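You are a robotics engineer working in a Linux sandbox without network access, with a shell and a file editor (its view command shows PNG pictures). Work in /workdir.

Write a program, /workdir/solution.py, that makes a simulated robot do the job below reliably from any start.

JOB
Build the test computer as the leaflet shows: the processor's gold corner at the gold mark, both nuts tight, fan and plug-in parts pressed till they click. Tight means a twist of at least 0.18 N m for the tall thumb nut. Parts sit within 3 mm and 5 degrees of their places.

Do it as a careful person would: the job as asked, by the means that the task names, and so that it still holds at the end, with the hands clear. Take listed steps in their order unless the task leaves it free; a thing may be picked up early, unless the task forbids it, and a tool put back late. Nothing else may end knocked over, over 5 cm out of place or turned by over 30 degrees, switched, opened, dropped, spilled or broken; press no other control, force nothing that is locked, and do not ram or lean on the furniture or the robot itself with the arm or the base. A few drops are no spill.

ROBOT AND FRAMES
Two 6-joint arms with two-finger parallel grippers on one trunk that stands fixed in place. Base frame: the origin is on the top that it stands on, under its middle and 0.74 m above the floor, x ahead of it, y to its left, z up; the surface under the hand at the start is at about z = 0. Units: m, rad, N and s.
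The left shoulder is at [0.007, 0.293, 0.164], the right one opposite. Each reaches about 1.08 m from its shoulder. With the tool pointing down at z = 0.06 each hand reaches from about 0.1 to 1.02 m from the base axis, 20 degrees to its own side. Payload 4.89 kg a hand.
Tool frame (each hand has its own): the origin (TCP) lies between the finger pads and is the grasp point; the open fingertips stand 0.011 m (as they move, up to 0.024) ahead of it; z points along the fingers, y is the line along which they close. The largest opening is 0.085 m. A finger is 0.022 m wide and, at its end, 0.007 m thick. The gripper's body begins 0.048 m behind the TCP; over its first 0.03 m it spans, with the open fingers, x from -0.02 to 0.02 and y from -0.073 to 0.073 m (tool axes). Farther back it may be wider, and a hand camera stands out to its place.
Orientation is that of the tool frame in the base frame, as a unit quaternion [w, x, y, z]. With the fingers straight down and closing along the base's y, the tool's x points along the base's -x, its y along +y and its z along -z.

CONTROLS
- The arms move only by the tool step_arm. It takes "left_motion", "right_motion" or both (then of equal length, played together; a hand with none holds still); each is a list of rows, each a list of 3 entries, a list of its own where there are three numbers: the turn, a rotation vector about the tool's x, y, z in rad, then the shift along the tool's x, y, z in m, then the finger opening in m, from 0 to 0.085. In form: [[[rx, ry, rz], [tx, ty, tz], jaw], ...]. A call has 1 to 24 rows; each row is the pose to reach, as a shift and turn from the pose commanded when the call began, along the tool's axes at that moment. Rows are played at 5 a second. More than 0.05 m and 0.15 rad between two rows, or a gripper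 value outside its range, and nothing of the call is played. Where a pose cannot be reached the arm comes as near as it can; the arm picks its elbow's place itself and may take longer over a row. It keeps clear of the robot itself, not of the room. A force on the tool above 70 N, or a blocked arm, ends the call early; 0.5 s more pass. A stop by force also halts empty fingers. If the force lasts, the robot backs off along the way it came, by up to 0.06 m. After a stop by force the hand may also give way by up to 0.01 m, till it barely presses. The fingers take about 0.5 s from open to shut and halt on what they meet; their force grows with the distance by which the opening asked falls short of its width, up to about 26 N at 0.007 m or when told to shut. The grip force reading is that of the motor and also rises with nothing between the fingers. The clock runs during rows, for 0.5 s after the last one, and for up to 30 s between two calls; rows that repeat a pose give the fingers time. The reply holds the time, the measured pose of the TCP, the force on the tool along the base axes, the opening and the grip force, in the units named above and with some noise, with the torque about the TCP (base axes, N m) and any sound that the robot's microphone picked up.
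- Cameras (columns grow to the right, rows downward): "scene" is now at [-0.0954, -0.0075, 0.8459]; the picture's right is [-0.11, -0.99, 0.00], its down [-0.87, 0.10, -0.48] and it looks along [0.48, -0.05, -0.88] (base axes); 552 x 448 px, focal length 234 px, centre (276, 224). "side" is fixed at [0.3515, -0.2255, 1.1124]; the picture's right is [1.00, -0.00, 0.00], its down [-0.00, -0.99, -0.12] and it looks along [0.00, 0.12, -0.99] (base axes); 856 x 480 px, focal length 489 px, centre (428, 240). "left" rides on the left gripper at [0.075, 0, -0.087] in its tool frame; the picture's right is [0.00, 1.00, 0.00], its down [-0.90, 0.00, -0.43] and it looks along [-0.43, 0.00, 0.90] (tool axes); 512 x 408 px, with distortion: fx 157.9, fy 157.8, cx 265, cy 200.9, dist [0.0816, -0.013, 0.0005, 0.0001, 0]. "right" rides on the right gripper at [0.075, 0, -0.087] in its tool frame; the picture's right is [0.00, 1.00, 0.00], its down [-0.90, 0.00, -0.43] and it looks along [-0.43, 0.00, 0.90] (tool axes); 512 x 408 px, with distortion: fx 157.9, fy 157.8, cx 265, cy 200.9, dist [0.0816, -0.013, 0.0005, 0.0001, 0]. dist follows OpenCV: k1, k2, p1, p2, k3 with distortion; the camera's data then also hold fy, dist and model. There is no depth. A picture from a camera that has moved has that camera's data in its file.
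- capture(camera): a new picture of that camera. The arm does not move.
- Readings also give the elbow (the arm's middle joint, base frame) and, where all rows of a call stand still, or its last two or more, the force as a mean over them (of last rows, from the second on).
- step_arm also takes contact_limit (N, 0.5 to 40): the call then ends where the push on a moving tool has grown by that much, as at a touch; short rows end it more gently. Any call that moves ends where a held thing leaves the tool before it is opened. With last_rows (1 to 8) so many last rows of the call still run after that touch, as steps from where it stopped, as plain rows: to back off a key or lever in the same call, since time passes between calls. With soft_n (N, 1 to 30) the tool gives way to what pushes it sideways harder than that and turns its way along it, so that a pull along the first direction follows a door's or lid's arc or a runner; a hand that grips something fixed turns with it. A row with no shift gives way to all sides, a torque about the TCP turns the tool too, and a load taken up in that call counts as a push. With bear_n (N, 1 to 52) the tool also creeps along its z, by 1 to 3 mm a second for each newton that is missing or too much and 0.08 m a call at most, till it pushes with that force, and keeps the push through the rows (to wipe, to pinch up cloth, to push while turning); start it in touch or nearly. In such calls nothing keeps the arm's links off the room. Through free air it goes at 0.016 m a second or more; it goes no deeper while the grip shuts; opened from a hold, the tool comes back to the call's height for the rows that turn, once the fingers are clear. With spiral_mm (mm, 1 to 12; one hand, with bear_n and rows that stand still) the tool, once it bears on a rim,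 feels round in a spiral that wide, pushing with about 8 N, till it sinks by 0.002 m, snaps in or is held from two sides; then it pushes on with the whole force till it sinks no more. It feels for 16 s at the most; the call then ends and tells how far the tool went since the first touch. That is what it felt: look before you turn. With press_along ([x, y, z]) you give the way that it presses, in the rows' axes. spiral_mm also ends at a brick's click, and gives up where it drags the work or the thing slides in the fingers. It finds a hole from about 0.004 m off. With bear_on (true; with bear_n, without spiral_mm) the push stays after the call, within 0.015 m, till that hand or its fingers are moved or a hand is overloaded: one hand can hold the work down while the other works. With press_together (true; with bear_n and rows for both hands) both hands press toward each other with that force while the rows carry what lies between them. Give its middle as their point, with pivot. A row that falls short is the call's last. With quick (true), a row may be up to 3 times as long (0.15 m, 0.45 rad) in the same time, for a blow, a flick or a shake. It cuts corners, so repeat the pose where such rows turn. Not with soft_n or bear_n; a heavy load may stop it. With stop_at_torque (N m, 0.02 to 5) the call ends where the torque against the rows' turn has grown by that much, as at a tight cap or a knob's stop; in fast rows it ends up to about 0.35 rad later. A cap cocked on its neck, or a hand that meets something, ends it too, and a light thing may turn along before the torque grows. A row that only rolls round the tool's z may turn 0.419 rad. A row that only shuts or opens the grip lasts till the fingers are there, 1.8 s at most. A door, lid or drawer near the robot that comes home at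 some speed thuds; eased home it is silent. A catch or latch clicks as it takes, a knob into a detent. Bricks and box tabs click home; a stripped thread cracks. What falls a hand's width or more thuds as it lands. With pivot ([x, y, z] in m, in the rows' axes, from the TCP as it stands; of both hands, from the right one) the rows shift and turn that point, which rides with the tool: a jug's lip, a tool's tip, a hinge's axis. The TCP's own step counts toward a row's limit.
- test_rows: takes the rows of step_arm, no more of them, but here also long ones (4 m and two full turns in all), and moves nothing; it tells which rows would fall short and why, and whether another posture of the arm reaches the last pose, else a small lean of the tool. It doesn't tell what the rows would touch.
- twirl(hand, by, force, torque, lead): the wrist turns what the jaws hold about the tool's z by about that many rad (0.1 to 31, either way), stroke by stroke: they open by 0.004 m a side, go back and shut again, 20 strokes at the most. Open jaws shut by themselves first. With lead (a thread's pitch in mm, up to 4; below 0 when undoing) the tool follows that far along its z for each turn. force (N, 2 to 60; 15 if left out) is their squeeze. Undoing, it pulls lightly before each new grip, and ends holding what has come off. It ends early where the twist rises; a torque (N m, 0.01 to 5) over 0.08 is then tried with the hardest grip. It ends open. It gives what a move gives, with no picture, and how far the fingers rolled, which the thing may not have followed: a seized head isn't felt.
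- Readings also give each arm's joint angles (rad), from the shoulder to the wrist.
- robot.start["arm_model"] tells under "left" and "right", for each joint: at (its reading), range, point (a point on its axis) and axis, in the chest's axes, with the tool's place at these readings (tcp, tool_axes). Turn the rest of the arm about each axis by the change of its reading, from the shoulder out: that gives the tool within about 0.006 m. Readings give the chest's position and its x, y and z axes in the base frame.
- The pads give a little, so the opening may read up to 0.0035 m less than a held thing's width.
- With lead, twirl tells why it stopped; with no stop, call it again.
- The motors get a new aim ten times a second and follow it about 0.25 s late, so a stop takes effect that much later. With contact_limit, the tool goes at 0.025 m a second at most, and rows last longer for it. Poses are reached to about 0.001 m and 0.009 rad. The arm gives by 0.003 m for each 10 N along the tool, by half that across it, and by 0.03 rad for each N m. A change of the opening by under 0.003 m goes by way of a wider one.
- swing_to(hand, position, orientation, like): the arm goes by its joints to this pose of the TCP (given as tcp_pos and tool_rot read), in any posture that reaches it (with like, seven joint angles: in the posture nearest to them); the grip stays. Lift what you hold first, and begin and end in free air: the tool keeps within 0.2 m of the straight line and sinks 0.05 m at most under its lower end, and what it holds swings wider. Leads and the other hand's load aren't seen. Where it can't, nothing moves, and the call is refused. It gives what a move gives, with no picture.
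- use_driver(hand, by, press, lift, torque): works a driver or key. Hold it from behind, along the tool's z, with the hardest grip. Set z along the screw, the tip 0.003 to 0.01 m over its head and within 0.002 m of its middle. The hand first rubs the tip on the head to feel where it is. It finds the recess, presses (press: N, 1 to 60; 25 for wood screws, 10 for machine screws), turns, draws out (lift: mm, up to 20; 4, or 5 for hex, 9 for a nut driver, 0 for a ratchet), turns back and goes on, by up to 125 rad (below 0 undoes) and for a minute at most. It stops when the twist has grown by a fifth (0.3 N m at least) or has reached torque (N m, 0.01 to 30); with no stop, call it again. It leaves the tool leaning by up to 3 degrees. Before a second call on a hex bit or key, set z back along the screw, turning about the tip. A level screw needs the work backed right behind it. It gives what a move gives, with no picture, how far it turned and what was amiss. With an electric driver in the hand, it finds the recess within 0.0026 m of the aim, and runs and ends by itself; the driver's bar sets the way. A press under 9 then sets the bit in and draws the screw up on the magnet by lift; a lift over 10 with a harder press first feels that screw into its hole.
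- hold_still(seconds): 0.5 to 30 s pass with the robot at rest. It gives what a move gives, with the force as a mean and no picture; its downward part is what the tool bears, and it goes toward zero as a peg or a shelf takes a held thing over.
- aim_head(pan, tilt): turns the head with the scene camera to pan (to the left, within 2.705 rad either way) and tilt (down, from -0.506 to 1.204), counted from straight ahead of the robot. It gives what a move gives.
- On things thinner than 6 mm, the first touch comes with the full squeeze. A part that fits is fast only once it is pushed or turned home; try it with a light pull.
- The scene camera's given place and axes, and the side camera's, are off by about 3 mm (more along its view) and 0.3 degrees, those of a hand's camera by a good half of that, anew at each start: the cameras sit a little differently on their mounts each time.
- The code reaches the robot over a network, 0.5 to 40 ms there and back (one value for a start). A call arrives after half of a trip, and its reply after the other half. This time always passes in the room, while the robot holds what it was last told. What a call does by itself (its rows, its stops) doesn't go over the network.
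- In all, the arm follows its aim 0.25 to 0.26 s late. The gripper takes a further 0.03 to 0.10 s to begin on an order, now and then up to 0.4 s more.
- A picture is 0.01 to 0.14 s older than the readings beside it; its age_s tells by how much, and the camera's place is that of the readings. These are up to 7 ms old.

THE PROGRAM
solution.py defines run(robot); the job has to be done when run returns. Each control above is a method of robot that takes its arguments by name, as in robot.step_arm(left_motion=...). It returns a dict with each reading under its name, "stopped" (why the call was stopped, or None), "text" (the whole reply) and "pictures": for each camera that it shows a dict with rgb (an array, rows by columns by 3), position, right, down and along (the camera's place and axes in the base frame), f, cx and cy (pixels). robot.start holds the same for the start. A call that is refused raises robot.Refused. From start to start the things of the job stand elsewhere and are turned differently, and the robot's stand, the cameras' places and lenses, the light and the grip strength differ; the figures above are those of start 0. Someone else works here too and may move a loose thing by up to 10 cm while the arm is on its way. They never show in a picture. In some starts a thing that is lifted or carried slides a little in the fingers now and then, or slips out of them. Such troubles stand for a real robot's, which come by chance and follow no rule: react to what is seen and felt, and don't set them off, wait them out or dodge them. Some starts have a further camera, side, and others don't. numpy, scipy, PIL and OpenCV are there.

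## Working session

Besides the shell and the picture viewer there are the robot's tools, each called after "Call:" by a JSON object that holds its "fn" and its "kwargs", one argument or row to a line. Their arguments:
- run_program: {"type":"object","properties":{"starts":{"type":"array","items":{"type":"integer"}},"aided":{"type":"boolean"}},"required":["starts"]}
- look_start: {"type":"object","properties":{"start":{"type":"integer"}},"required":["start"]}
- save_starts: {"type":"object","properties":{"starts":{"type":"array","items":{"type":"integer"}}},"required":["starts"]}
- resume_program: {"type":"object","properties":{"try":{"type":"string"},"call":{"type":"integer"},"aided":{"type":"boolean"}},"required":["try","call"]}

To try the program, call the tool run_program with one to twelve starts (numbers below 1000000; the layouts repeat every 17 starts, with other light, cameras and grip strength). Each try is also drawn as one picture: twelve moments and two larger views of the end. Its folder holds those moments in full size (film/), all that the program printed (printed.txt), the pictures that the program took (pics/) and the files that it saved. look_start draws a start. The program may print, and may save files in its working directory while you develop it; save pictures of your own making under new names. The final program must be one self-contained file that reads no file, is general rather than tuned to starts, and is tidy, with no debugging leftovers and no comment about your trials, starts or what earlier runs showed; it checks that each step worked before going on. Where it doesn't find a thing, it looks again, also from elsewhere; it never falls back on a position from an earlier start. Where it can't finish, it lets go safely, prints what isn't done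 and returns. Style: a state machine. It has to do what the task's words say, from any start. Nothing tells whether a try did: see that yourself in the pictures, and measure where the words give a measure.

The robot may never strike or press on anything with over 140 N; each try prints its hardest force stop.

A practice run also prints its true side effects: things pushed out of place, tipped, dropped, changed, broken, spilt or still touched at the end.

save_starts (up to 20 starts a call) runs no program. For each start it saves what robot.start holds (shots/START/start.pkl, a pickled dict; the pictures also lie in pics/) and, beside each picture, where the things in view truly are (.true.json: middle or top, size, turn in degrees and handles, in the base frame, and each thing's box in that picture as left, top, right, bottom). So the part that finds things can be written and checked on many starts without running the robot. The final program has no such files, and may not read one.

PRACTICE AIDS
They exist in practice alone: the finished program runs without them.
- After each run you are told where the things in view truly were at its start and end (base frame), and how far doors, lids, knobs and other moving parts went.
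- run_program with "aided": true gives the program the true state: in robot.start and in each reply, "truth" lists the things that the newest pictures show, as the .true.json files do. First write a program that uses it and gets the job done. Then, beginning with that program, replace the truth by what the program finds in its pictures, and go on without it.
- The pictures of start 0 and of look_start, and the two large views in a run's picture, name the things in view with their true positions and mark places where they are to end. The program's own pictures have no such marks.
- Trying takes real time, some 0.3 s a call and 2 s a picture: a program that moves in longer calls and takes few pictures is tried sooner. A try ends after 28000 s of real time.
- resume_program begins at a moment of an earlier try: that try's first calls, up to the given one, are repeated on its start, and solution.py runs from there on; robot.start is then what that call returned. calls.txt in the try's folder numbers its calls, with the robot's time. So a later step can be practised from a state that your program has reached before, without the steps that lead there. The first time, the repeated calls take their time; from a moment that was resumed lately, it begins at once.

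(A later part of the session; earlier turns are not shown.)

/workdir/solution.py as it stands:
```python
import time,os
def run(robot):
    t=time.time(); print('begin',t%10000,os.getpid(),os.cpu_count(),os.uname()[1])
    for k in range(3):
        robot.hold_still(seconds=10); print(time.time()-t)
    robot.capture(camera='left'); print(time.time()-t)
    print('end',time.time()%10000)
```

```bash
cd /workdir; cat src/[a-z]_*.py xp_truth.py xp_log.py xp2.py > solution.py
```

```text
(no output)
```

Call:
{"fn": "run_program", "kwargs": {
  "starts": [0,2,5,6,7,10,11,13,14,15],
  "aided": true
}}

```text
start 0: the program ran to its end; ended at 1045 s after 749 calls; force stops 0; side effects: none; picture: runs/006_start0/film.png
truly, at the start (base frame, m): salvaged processor middle [0.265, 0.105, 0.02], turned -90.0 degrees; copper block middle [0.265, 0.175, 0.022], turned -90.0 degrees; finned cooler middle [0.176, -0.074, 0.019], turned -108.0 degrees; backup battery middle [0.356, -0.438, 0.019], turned -13.0 degrees; tall thumb nut middle [0.386, 0.081, 0.027], turned -56.0 degrees; tall thumb nut middle [0.467, 0.146, 0.027], turned 148.0 degrees; cooling fan middle [0.367, 0.185, 0.021], turned -54.0 degrees; memory module middle [0.315, -0.314, 0.025], turned -90.0 degrees; memory module middle [0.315, -0.274, 0.025], turned -90.0 degrees; memory module middle [0.315, -0.354, 0.025], turned -90.0 degrees; memory module middle [0.315, -0.394, 0.025], turned -90.0 degrees; network card middle [0.573, -0.411, 0.006], turned 25.0 degrees; buzzer middle [0.182, 0.061, 0.008], turned 117.0 degrees; disk drive middle [0.45, 0.24, 0.058], turned -90.0 degrees; leaflet middle [0.65, -0.057, 0.133], turned -91.0 degrees; computer kitting board middle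 [0.375, -0.085, 0.016], turned -90.0 degrees
truly, at the end (base frame, m): salvaged processor middle [0.366, -0.056, 0.028], turned -90.0 degrees; copper block middle [0.366, -0.057, 0.035], turned -90.0 degrees; finned cooler middle [0.366, -0.057, 0.057], turned -90.0 degrees; backup battery middle [0.267, -0.043, 0.04], turned 88.0 degrees; tall thumb nut middle [0.382, 0.022, 0.053], turned 159.0 degrees; tall thumb nut middle [0.366, -0.104, 0.063], turned 63.0 degrees; cooling fan middle [0.366, -0.057, 0.078], turned 179.0 degrees; memory module middle [0.333, -0.135, 0.039], turned -90.0 degrees; memory module middle [0.329, -0.148, 0.033], turned -90.0 degrees; memory module middle [0.331, -0.168, 0.033], turned -87.0 degrees; memory module middle [0.329, -0.187, 0.033], turned -90.0 degrees; network card middle [0.587, -0.424, 0.006], turned 29.0 degrees; buzzer middle [0.278, -0.103, 0.029], turned -46.0 degrees; disk drive middle [0.291, 0.088, 0.025], turned 91.0 degrees; computer test bed middle [0.331, -0.085, 0.031], turned -90.0 degrees; computer kitting board middle [0.376, -0.085, 0.016], turned -90.0 degrees
row 2 (right hand): the force on the tool changed by as much as was asked; the commanded pose now lies on the row's line, as far along as the tool got"] 
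  guarded stopped in row 2 (right hand): the force on the tool changed by as much as was asked; the commanded pose now lies on the row's line, as far along as the tool got [ 0.1 -0.2 10.9 -0.3  0.2  0. ] [0.  0.2 0. ]
  probe 11/11.1/1 10/11.0/3 9/10.8/5 8/10.6/6 7/9.7/6 6/8.3/6 5/8.3/9 3/8.2/15 1/8.3/17 -1/8.1/22[-4.0, -4.0] -3/7.0/24 -5/4.1/25 -7/2.3/24[-4.0, 1.0] -9/1.5/25 -11/-0.8/25 -13/-2.4/25 -15/-5.5/24 -17/-7.5/24 -19/-8.8/24 -21/-10.7/23 -23/-12.7/25
  relaxed [  1.1  -0.1 -12.3   0.5  -0.2  -0.1] [ 3.1  1.8 -0.7]
  pull [  1.   -0.3 -10.4   0.3  -0.1   0. ] [ 2.9 -0.1 -0.8]
  done 0.57 [ 1.3  0.4  0.4 -0.4  0.3 -0.2] []
disk drive fit 0.46 [-3.  -3.9 -1.7 -3.   2.4 -0.2]
  pre 0.74 [-0.2  1.6 -0.1  1.2 -0.7 -2. ]
  gripped left 12.1/12.0 [-0.2  2.1  0.2] [-0.1  0.6  0.2  0.4 -0.2  0. ]
  inhand lift 0.69 [-2.7  0.8  0.4 -0.5 -1.6  0.9]
  inhand hover 0.78 [-2.7  0.7  0.2 -0.5 -1.6  1.1]
  board 0.36 [-0.8 -0.4 -0.   0.  -0.  -0.3]
  #716 step_arm t 1005.4 [365.4  30.  142.3] F [-0.3 -0.4 -1.4] T [0.0, 0.01, 0.01] open 11.9 ["stopped in row 5 (left hand): the force on the tool changed by as much as was asked; the commanded pose now lies on the row's line, as far along as the tool got"] 
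  guarded stopped in row 5 (left hand): the force on the tool changed by as much as was asked; the commanded pose now lies on the row's line, as far along as the tool got [-0.5 -2.8 21.6 -0.5 -0.3 -0.3] [-0.3 -0.4 -1.4]
  probe 22/22.7/0[0.0, -5.0] 21/22.6/3[-1.0, -3.0] 20/22.2/3[-1.0, -4.0] 19/21.6/6[-2.0, -5.0] 18/21.5/5[-1.0, -4.0] 17/21.1/7[-0.0, -5.0] 16/21.0/8[-1.0, -4.0] 15/20.9/10[-1.0, -4.0] 13/20.8/16[-3.0, -3.0] 11/19.9/20[-3.0, -3.0] 9/18.3/20[-3.0, -3.0] 7/16.6/20[-3.0, -5.0] 5/14.1/20[-4.0, -3.0] 3/12.5/20[-3.0, -3.0] 1/10.0/20[-3.0, -3.0] -1/8.4/20[-4.0, -3.0] -3/6.0/20[-4.0, -4.0] -5/3.6/19[-4.0, -3.0] -7/1.7/20[-4.0, -3.0] -9/0.2/19[-4.0, -4.0] -11/-1.7/19[-4.0, -5.0] -13/-4.7/19[-4.0, -5.0] -15/-5.3/19[-3.0, -6.0] -17/-8.1/20[-5.0, -4.0] -19/-8.5/22[-4.0, -5.0] -21/-8.6/28[-7.0, -3.0] -23/-8.4/33[-6.0, -4.0]
  relaxed [ 0.6 -1.4 -6.4 -0.6  0.   0.1] [-0.6 -5.3  0.2]
  pull [ 0.8  0.2 -6.1 -0.   0.   0.2] [ 0.  -0.1 -1.2]
  #748 step_arm t 1044.7 [367.   33.  158.4] F [-0.7 -0.4 -0.2] T [0.01, 0.02, -0.01] open 18.3 ['heard: thud'] {'heard': 'thud'}
  done 0.31 [-0.1 -0.2  0.6 -0.7  0.4  0.4] []

start 2: the program ran to its end; ended at 74 s after 70 calls; force stops 0; side effects: none; picture: runs/006_start2/film.png
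truly, at the start (base frame, m): salvaged processor middle [0.165, 0.105, 0.02], turned -90.0 degrees; copper block middle [0.165, 0.175, 0.022], turned -90.0 degrees; finned cooler middle [0.24, 0.14, 0.037], turned -90.0 degrees; backup battery middle [0.369, -0.217, 0.019], turned 96.0 degrees; tall thumb nut middle [0.343, 0.115, 0.027], turned 103.0 degrees; tall thumb nut middle [0.315, 0.165, 0.027], turned 90.0 degrees; cooling fan middle [0.189, 0.269, 0.022], turned 55.0 degrees; memory module middle [0.215, -0.314, 0.025], turned -90.0 degrees; memory module middle [0.215, -0.274, 0.025], turned -90.0 degrees; memory module middle [0.215, -0.354, 0.025], turned -90.0 degrees; memory module middle [0.215, -0.394, 0.025], turned -90.0 degrees; network card middle [0.387, -0.394, 0.014], turned 95.0 degrees; buzzer middle [0.086, -0.033, 0.009], turned 40.0 degrees; disk drive middle [0.35, 0.24, 0.058], turned -90.0 degrees; leaflet middle [0.577, -0.083, 0.133], turned -90.0 degrees; computer kitting board middle [0.275, -0.085, 0.016], turned -90.0 degrees
truly, at the end (base frame, m): salvaged processor middle [0.165, 0.105, 0.02], turned -90.0 degrees; copper block middle [0.165, 0.175, 0.022], turned -90.0 degrees; finned cooler middle [0.24, 0.14, 0.037], turned -90.0 degrees; backup battery middle [0.369, -0.217, 0.019], turned 96.0 degrees; tall thumb nut middle [0.343, 0.115, 0.027], turned 103.0 degrees; tall thumb nut middle [0.315, 0.165, 0.027], turned 90.0 degrees; cooling fan middle [0.189, 0.269, 0.022], turned 55.0 degrees; memory module middle [0.215, -0.314, 0.025], turned -90.0 degrees; memory module middle [0.215, -0.274, 0.025], turned -90.0 degrees; memory module middle [0.215, -0.354, 0.025], turned -90.0 degrees; memory module middle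 [0.215, -0.394, 0.025], turned -90.0 degrees; network card middle [0.387, -0.394, 0.014], turned 95.0 degrees; buzzer middle [0.086, -0.033, 0.009], turned 40.0 degrees; disk drive middle [0.35, 0.24, 0.058], turned -90.0 degrees; computer kitting board middle [0.275, -0.085, 0.016], turned -90.0 degrees; computer test bed middle [0.23, -0.085, 0.031], turned -90.0 degrees
cal 0.80 [0.02, 0.05, -0.0, -0.01, -0.01, -0.07] [[0.95, 0.1, 0.81, 0.07, 0.0, 0.28], [0.04, 1.43, 0.08, -0.11, 0.08, 0.0]]

start 5: the program ran to its end; ended at 80 s after 72 calls; force stops 0; side effects: none; picture: runs/006_start5/film.png
truly, at the start (base frame, m): salvaged processor middle [0.165, 0.155, 0.02], turned -90.0 degrees; copper block middle [0.165, 0.225, 0.022], turned -90.0 degrees; finned cooler middle [0.362, 0.37, 0.024], turned -94.0 degrees; backup battery middle [0.468, -0.322, 0.011], turned 146.0 degrees; tall thumb nut middle [0.401, 0.084, 0.027], turned 164.0 degrees; tall thumb nut middle [0.436, 0.269, 0.019], turned -92.0 degrees; cooling fan middle [0.266, 0.337, 0.02], turned 162.0 degrees; memory module middle [0.215, -0.264, 0.025], turned -90.0 degrees; memory module middle [0.215, -0.224, 0.025], turned -90.0 degrees; memory module middle [0.215, -0.304, 0.025], turned -90.0 degrees; memory module middle [0.215, -0.344, 0.025], turned -90.0 degrees; network card middle [0.305, -0.446, 0.008], turned -97.0 degrees; buzzer middle [0.187, 0.32, 0.017], turned -109.0 degrees; disk drive middle [0.35, 0.29, 0.058], turned -90.0 degrees; leaflet middle [0.549, -0.037, 0.133], turned -88.0 degrees; computer kitting board middle [0.275, -0.035, 0.016], turned -90.0 degrees
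truly, at the end (base frame, m): salvaged processor middle [0.165, 0.155, 0.02], turned -90.0 degrees; copper block middle [0.165, 0.225, 0.022], turned -90.0 degrees; finned cooler middle [0.362, 0.37, 0.024], turned -94.0 degrees; backup battery middle [0.468, -0.322, 0.011], turned 146.0 degrees; tall thumb nut middle [0.401, 0.084, 0.027], turned 164.0 degrees; tall thumb nut middle [0.436, 0.269, 0.019], turned -92.0 degrees; cooling fan middle [0.266, 0.337, 0.02], turned 162.0 degrees; memory module middle [0.215, -0.264, 0.025], turned -90.0 degrees; memory module middle [0.215, -0.224, 0.025], turned -90.0 degrees; memory module middle [0.215, -0.304, 0.025], turned -90.0 degrees; memory module middle [0.215, -0.344, 0.025], turned -90.0 degrees; network card middle [0.305, -0.446, 0.008], turned -97.0 degrees; buzzer middle [0.187, 0.32, 0.017], turned -109.0 degrees; disk drive middle [0.35, 0.29, 0.058], turned -90.0 degrees; leaflet middle [0.549, -0.037, 0.133], turned -88.0 degrees; computer kitting board middle [0.275, -0.035, 0.016], turned -90.0 degrees
cal 0.70 [0.28, 0.08, 0.0, 0.03, -0.03, -0.13] [[2.56, -0.62, 1.3, -0.06, -0.31, -0.38], [0.36, -1.07, 0.98, 0.09, 0.13, 0.08]]

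start 6: the program ran to its end; ended at 82 s after 72 calls; force stops 0; side effects: none; picture: runs/006_start6/film.png
truly, at the start (base frame, m): salvaged processor middle [0.265, 0.105, 0.02], turned -90.0 degrees; copper block middle [0.265, 0.175, 0.022], turned -90.0 degrees; finned cooler middle [0.209, 0.267, 0.029], turned 159.0 degrees; backup battery middle [0.191, -0.292, 0.009], turned -75.0 degrees; tall thumb nut middle [0.449, 0.037, 0.027], turned -82.0 degrees; tall thumb nut middle [0.4, 0.184, 0.027], turned -180.0 degrees; cooling fan middle [0.336, 0.287, 0.019], turned -170.0 degrees; memory module middle [0.315, -0.314, 0.025], turned -90.0 degrees; memory module middle [0.315, -0.274, 0.025], turned -90.0 degrees; memory module middle [0.315, -0.354, 0.025], turned -90.0 degrees; memory module middle [0.315, -0.394, 0.025], turned -90.0 degrees; network card middle [0.495, -0.083, 0.014], turned 167.0 degrees; buzzer middle [0.543, 0.33, 0.012], turned -96.0 degrees; disk drive middle [0.45, 0.24, 0.058], turned -90.0 degrees; leaflet middle [0.669, -0.105, 0.133], turned -92.0 degrees; computer kitting board middle [0.375, -0.085, 0.016], turned -90.0 degrees
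truly, at the end (base frame, m): salvaged processor middle [0.265, 0.105, 0.02], turned -90.0 degrees; copper block middle [0.265, 0.175, 0.022], turned -90.0 degrees; finned cooler middle [0.209, 0.267, 0.029], turned 159.0 degrees; backup battery middle [0.191, -0.292, 0.009], turned -75.0 degrees; tall thumb nut middle [0.449, 0.037, 0.027], turned -82.0 degrees; tall thumb nut middle [0.4, 0.184, 0.027], turned -180.0 degrees; cooling fan middle [0.336, 0.287, 0.019], turned -170.0 degrees; memory module middle [0.315, -0.314, 0.025], turned -90.0 degrees; memory module middle [0.315, -0.274, 0.025], turned -90.0 degrees; memory module middle [0.315, -0.354, 0.025], turned -90.0 degrees; memory module middle [0.315, -0.394, 0.025], turned -90.0 degrees; network card middle [0.495, -0.083, 0.014], turned 167.0 degrees; buzzer middle [0.543, 0.33, 0.012], turned -96.0 degrees; disk drive middle [0.45, 0.24, 0.058], turned -90.0 degrees; computer test bed middle [0.33, -0.085, 0.031], turned -90.0 degrees; computer kitting board middle [0.375, -0.085, 0.016], turned -90.0 degrees
cal 0.63 [0.22, -0.05, -0.0, -0.01, 0.0, 0.25] [[1.67, 0.32, -1.33, -0.15, -0.29, -0.65], [-2.78, 0.39, 0.02, 0.03, 0.13, -0.27]]

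start 7: the program ran to its end; ended at 82 s after 72 calls; force stops 0; side effects: none; picture: runs/006_start7/film.png
truly, at the start (base frame, m): salvaged processor middle [0.265, 0.105, 0.02], turned -90.0 degrees; copper block middle [0.265, 0.175, 0.022], turned -90.0 degrees; finned cooler middle [0.165, 0.202, 0.019], turned 2.0 degrees; backup battery middle [0.544, -0.239, 0.011], turned -91.0 degrees; tall thumb nut middle [0.476, 0.075, 0.027], turned 38.0 degrees; tall thumb nut middle [0.517, 0.182, 0.027], turned -177.0 degrees; cooling fan middle [0.322, 0.313, 0.013], turned 135.0 degrees; memory module middle [0.315, -0.314, 0.025], turned -90.0 degrees; memory module middle [0.315, -0.274, 0.025], turned -90.0 degrees; memory module middle [0.315, -0.354, 0.025], turned -90.0 degrees; memory module middle [0.315, -0.394, 0.025], turned -90.0 degrees; network card middle [0.22, -0.076, 0.012], turned -88.0 degrees; buzzer middle [0.204, 0.278, 0.008], turned 147.0 degrees; disk drive middle [0.45, 0.24, 0.058], turned -90.0 degrees; leaflet middle [0.676, -0.152, 0.133], turned -90.0 degrees; computer kitting board middle [0.375, -0.085, 0.016], turned -90.0 degrees
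truly, at the end (base frame, m): salvaged processor middle [0.265, 0.105, 0.02], turned -90.0 degrees; copper block middle [0.265, 0.175, 0.022], turned -90.0 degrees; finned cooler middle [0.165, 0.202, 0.019], turned 2.0 degrees; backup battery middle [0.544, -0.239, 0.011], turned -91.0 degrees; tall thumb nut middle [0.476, 0.075, 0.027], turned 38.0 degrees; tall thumb nut middle [0.517, 0.182, 0.027], turned -177.0 degrees; cooling fan middle [0.322, 0.313, 0.013], turned 135.0 degrees; memory module middle [0.315, -0.314, 0.025], turned -90.0 degrees; memory module middle [0.315, -0.274, 0.025], turned -90.0 degrees; memory module middle [0.315, -0.354, 0.025], turned -90.0 degrees; memory module middle [0.315, -0.394, 0.025], turned -90.0 degrees; network card middle [0.22, -0.076, 0.012], turned -88.0 degrees; buzzer middle [0.204, 0.278, 0.008], turned 147.0 degrees; disk drive middle [0.45, 0.24, 0.058], turned -90.0 degrees; leaflet middle [0.676, -0.152, 0.133], turned -90.0 degrees; computer kitting board middle [0.375, -0.085, 0.016], turned -90.0 degrees
cal 0.70 [0.14, 0.14, 0.0, 0.02, -0.06, -0.35] [[1.16, -0.79, -1.48, -0.14, -0.22, 0.4], [-1.82, -0.47, 1.09, -0.18, -0.09, 0.39]]

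start 10: the program ran to its end; ended at 74 s after 72 calls; force stops 0; side effects: none; picture: runs/006_start10/film.png
truly, at the start (base frame, m): salvaged processor middle [0.165, 0.205, 0.02], turned -90.0 degrees; copper block middle [0.165, 0.275, 0.022], turned -90.0 degrees; finned cooler middle [0.093, -0.002, 0.019], turned -88.0 degrees; backup battery middle [0.29, -0.397, 0.011], turned -145.0 degrees; tall thumb nut middle [0.356, 0.199, 0.027], turned -37.0 degrees; tall thumb nut middle [0.383, 0.254, 0.027], turned -140.0 degrees; cooling fan middle [0.275, 0.406, 0.014], turned 144.0 degrees; memory module middle [0.215, -0.214, 0.025], turned -90.0 degrees; memory module middle [0.215, -0.174, 0.025], turned -90.0 degrees; memory module middle [0.215, -0.254, 0.025], turned -90.0 degrees; memory module middle [0.215, -0.294, 0.025], turned -90.0 degrees; network card middle [0.355, -0.221, 0.028], turned -80.0 degrees; buzzer middle [0.398, 0.152, 0.017], turned -36.0 degrees; disk drive middle [0.35, 0.34, 0.058], turned -90.0 degrees; leaflet middle [0.575, -0.051, 0.133], turned -88.0 degrees; computer kitting board middle [0.275, 0.015, 0.016], turned -90.0 degrees
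truly, at the end (base frame, m): salvaged processor middle [0.165, 0.205, 0.02], turned -90.0 degrees; copper block middle [0.165, 0.275, 0.022], turned -90.0 degrees; finned cooler middle [0.093, -0.002, 0.019], turned -88.0 degrees; backup battery middle [0.29, -0.397, 0.011], turned -145.0 degrees; tall thumb nut middle [0.356, 0.199, 0.027], turned -37.0 degrees; tall thumb nut middle [0.383, 0.254, 0.027], turned -140.0 degrees; cooling fan middle [0.275, 0.406, 0.014], turned 144.0 degrees; memory module middle [0.215, -0.214, 0.025], turned -90.0 degrees; memory module middle [0.215, -0.174, 0.025], turned -90.0 degrees; memory module middle [0.215, -0.254, 0.025], turned -90.0 degrees; memory module middle [0.215, -0.294, 0.025], turned -90.0 degrees; network card middle [0.355, -0.221, 0.028], turned -80.0 degrees; buzzer middle [0.398, 0.152, 0.017], turned -36.0 degrees; disk drive middle [0.35, 0.34, 0.058], turned -90.0 degrees; computer test bed middle [0.23, 0.015, 0.031], turned -90.0 degrees; computer kitting board middle [0.275, 0.015, 0.016], turned -90.0 degrees
cal 0.76 [0.07, 0.04, 0.0, -0.03, -0.03, -0.31] [[2.08, -2.07, 2.01, -0.11, -0.18, 0.15], [1.15, 0.71, 0.2, -0.07, -0.09, 0.34]]

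start 11: the program ran to its end; ended at 83 s after 72 calls; force stops 0; side effects: none; picture: runs/006_start11/film.png
truly, at the start (base frame, m): salvaged processor middle [0.215, 0.205, 0.02], turned -90.0 degrees; copper block middle [0.215, 0.275, 0.022], turned -90.0 degrees; finned cooler middle [0.286, 0.449, 0.019], turned 139.0 degrees; backup battery middle [0.514, -0.277, 0.011], turned -102.0 degrees; tall thumb nut middle [0.434, 0.14, 0.027], turned -166.0 degrees; tall thumb nut middle [0.457, 0.236, 0.027], turned -156.0 degrees; cooling fan middle [0.303, 0.265, 0.024], turned 0.0 degrees; memory module middle [0.265, -0.214, 0.025], turned -90.0 degrees; memory module middle [0.265, -0.174, 0.025], turned -90.0 degrees; memory module middle [0.265, -0.254, 0.025], turned -90.0 degrees; memory module middle [0.265, -0.294, 0.025], turned -90.0 degrees; network card middle [0.135, -0.122, 0.006], turned -82.0 degrees; buzzer middle [0.376, 0.26, 0.016], turned -31.0 degrees; disk drive middle [0.4, 0.34, 0.058], turned -90.0 degrees; leaflet middle [0.62, 0.018, 0.133], turned -91.0 degrees; computer kitting board middle [0.325, 0.015, 0.016], turned -90.0 degrees
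truly, at the end (base frame, m): salvaged processor middle [0.215, 0.205, 0.02], turned -90.0 degrees; copper block middle [0.215, 0.275, 0.022], turned -90.0 degrees; finned cooler middle [0.286, 0.449, 0.019], turned 139.0 degrees; backup battery middle [0.514, -0.277, 0.011], turned -102.0 degrees; tall thumb nut middle [0.434, 0.14, 0.027], turned -166.0 degrees; tall thumb nut middle [0.457, 0.236, 0.027], turned -156.0 degrees; cooling fan middle [0.303, 0.265, 0.024], turned 0.0 degrees; memory module middle [0.265, -0.214, 0.025], turned -90.0 degrees; memory module middle [0.265, -0.174, 0.025], turned -90.0 degrees; memory module middle [0.265, -0.254, 0.025], turned -90.0 degrees; memory module middle [0.265, -0.294, 0.025], turned -90.0 degrees; network card middle [0.135, -0.122, 0.006], turned -82.0 degrees; buzzer middle [0.376, 0.26, 0.016], turned -31.0 degrees; disk drive middle [0.4, 0.34, 0.058], turned -90.0 degrees; leaflet middle [0.62, 0.018, 0.133], turned -91.0 degrees; computer test bed middle [0.28, 0.015, 0.031], turned -90.0 degrees
cal 0.79 [0.12, 0.04, -0.0, -0.03, -0.05, 0.12] [[-0.61, 0.51, 1.15, 0.1, -0.03, -0.03], [0.15, -2.56, 1.72, -0.09, 0.06, -0.09]]

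start 13: the program ran to its end; ended at 88 s after 72 calls; force stops 0; side effects: none; picture: runs/006_start13/film.png
truly, at the start (base frame, m): salvaged processor middle [0.265, 0.105, 0.02], turned -90.0 degrees; copper block middle [0.265, 0.175, 0.022], turned -90.0 degrees; finned cooler middle [0.208, 0.306, 0.024], turned -9.0 degrees; backup battery middle [0.498, -0.174, 0.019], turned 96.0 degrees; tall thumb nut middle [0.367, 0.129, 0.027], turned -157.0 degrees; tall thumb nut middle [0.374, 0.19, 0.027], turned -55.0 degrees; cooling fan middle [0.345, 0.341, 0.008], turned 8.0 degrees; memory module middle [0.315, -0.314, 0.025], turned -90.0 degrees; memory module middle [0.315, -0.274, 0.025], turned -90.0 degrees; memory module middle [0.315, -0.354, 0.025], turned -90.0 degrees; memory module middle [0.315, -0.394, 0.025], turned -90.0 degrees; network card middle [0.529, -0.076, 0.007], turned 78.0 degrees; buzzer middle [0.552, 0.153, 0.009], turned 146.0 degrees; disk drive middle [0.45, 0.24, 0.058], turned -90.0 degrees; leaflet middle [0.676, -0.106, 0.133], turned -89.0 degrees; computer kitting board middle [0.375, -0.085, 0.016], turned -90.0 degrees
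truly, at the end (base frame, m): salvaged processor middle [0.265, 0.105, 0.02], turned -90.0 degrees; copper block middle [0.265, 0.175, 0.022], turned -90.0 degrees; finned cooler middle [0.208, 0.306, 0.024], turned -9.0 degrees; backup battery middle [0.498, -0.174, 0.019], turned 96.0 degrees; tall thumb nut middle [0.367, 0.129, 0.027], turned -157.0 degrees; tall thumb nut middle [0.374, 0.19, 0.027], turned -55.0 degrees; cooling fan middle [0.345, 0.341, 0.008], turned 8.0 degrees; memory module middle [0.315, -0.314, 0.025], turned -90.0 degrees; memory module middle [0.315, -0.274, 0.025], turned -90.0 degrees; memory module middle [0.315, -0.354, 0.025], turned -90.0 degrees; memory module middle [0.315, -0.394, 0.025], turned -90.0 degrees; network card middle [0.529, -0.076, 0.007], turned 78.0 degrees; buzzer middle [0.552, 0.153, 0.009], turned 146.0 degrees; disk drive middle [0.45, 0.24, 0.058], turned -90.0 degrees; leaflet middle [0.676, -0.106, 0.133], turned -89.0 degrees; computer kitting board middle [0.375, -0.085, 0.016], turned -90.0 degrees
cal 0.82 [0.09, -0.03, 0.0, 0.01, -0.03, -0.01] [[0.09, -0.51, 0.06, -0.01, 0.09, 0.06], [0.83, 1.78, -1.53, -0.08, 0.11, 0.16]]

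start 14: the program ran to its end; ended at 78 s after 70 calls; force stops 0; side effects: none; picture: runs/006_start14/film.png
truly, at the start (base frame, m): salvaged processor middle [0.165, 0.155, 0.02], turned -90.0 degrees; copper block middle [0.165, 0.225, 0.022], turned -90.0 degrees; finned cooler middle [0.447, 0.285, 0.023], turned 97.0 degrees; backup battery middle [0.401, -0.326, 0.02], turned 78.0 degrees; tall thumb nut middle [0.388, 0.113, 0.027], turned 118.0 degrees; tall thumb nut middle [0.328, 0.241, 0.027], turned 5.0 degrees; cooling fan middle [0.231, 0.271, 0.022], turned -24.0 degrees; memory module middle [0.215, -0.264, 0.025], turned -90.0 degrees; memory module middle [0.215, -0.224, 0.025], turned -90.0 degrees; memory module middle [0.215, -0.304, 0.025], turned -90.0 degrees; memory module middle [0.215, -0.344, 0.025], turned -90.0 degrees; network card middle [0.395, 0.051, 0.014], turned -1.0 degrees; buzzer middle [0.192, 0.328, 0.017], turned 39.0 degrees; disk drive middle [0.35, 0.29, 0.058], turned -90.0 degrees; leaflet middle [0.574, -0.014, 0.133], turned -92.0 degrees; computer kitting board middle [0.275, -0.035, 0.016], turned -90.0 degrees
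truly, at the end (base frame, m): salvaged processor middle [0.165, 0.155, 0.02], turned -90.0 degrees; copper block middle [0.165, 0.225, 0.022], turned -90.0 degrees; finned cooler middle [0.447, 0.285, 0.023], turned 97.0 degrees; backup battery middle [0.401, -0.326, 0.02], turned 78.0 degrees; tall thumb nut middle [0.388, 0.113, 0.027], turned 118.0 degrees; tall thumb nut middle [0.328, 0.241, 0.027], turned 5.0 degrees; cooling fan middle [0.231, 0.271, 0.022], turned -24.0 degrees; memory module middle [0.215, -0.264, 0.025], turned -90.0 degrees; memory module middle [0.215, -0.224, 0.025], turned -90.0 degrees; memory module middle [0.215, -0.304, 0.025], turned -90.0 degrees; memory module middle [0.215, -0.344, 0.025], turned -90.0 degrees; network card middle [0.395, 0.051, 0.014], turned -1.0 degrees; buzzer middle [0.192, 0.328, 0.017], turned 39.0 degrees; disk drive middle [0.35, 0.29, 0.058], turned -90.0 degrees; leaflet middle [0.574, -0.014, 0.133], turned -92.0 degrees; computer kitting board middle [0.275, -0.035, 0.016], turned -90.0 degrees
cal 0.59 [0.18, 0.05, -0.0, -0.09, -0.01, 0.2] [[1.13, 2.72, -1.32, 0.39, 0.09, -0.3], [2.25, 0.38, 1.78, 0.13, 0.03, -0.19]]

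start 15: the program ran to its end; ended at 79 s after 72 calls; force stops 0; side effects: none; picture: runs/006_start15/film.png
truly, at the start (base frame, m): salvaged processor middle [0.265, 0.205, 0.02], turned -90.0 degrees; copper block middle [0.265, 0.275, 0.022], turned -90.0 degrees; finned cooler middle [0.558, 0.297, 0.023], turned 137.0 degrees; backup battery middle [0.49, -0.255, 0.021], turned 69.0 degrees; tall thumb nut middle [0.443, 0.25, 0.027], turned -121.0 degrees; tall thumb nut middle [0.354, 0.323, 0.027], turned 153.0 degrees; cooling fan middle [0.319, 0.415, 0.013], turned -31.0 degrees; memory module middle [0.315, -0.214, 0.025], turned -90.0 degrees; memory module middle [0.315, -0.174, 0.025], turned -90.0 degrees; memory module middle [0.314, -0.254, 0.025], turned -90.0 degrees; memory module middle [0.315, -0.294, 0.025], turned -90.0 degrees; network card middle [0.412, -0.281, 0.019], turned 147.0 degrees; buzzer middle [0.448, 0.452, 0.009], turned -133.0 degrees; disk drive middle [0.45, 0.34, 0.058], turned -90.0 degrees; leaflet middle [0.651, -0.004, 0.133], turned -90.0 degrees; computer kitting board middle [0.375, 0.015, 0.016], turned -90.0 degrees
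truly, at the end (base frame, m): salvaged processor middle [0.265, 0.205, 0.02], turned -90.0 degrees; copper block middle [0.265, 0.275, 0.022], turned -90.0 degrees; finned cooler middle [0.558, 0.297, 0.023], turned 137.0 degrees; backup battery middle [0.49, -0.255, 0.021], turned 69.0 degrees; tall thumb nut middle [0.443, 0.25, 0.027], turned -121.0 degrees; tall thumb nut middle [0.354, 0.323, 0.027], turned 153.0 degrees; cooling fan middle [0.319, 0.415, 0.013], turned -31.0 degrees; memory module middle [0.315, -0.214, 0.025], turned -90.0 degrees; memory module middle [0.315, -0.174, 0.025], turned -90.0 degrees; memory module middle [0.314, -0.254, 0.025], turned -90.0 degrees; memory module middle [0.315, -0.294, 0.025], turned -90.0 degrees; network card middle [0.412, -0.281, 0.019], turned 147.0 degrees; buzzer middle [0.448, 0.452, 0.009], turned -133.0 degrees; disk drive middle [0.45, 0.34, 0.058], turned -90.0 degrees; leaflet middle [0.651, -0.004, 0.133], turned -90.0 degrees; computer kitting board middle [0.375, 0.015, 0.016], turned -90.0 degrees
cal 0.81 [0.0, -0.05, 0.0, -0.03, -0.01, -0.12] [[-0.57, -0.57, -0.36, -0.09, 0.01, 0.06], [1.16, 0.21, -2.22, -0.03, 0.11, 0.03]]
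```

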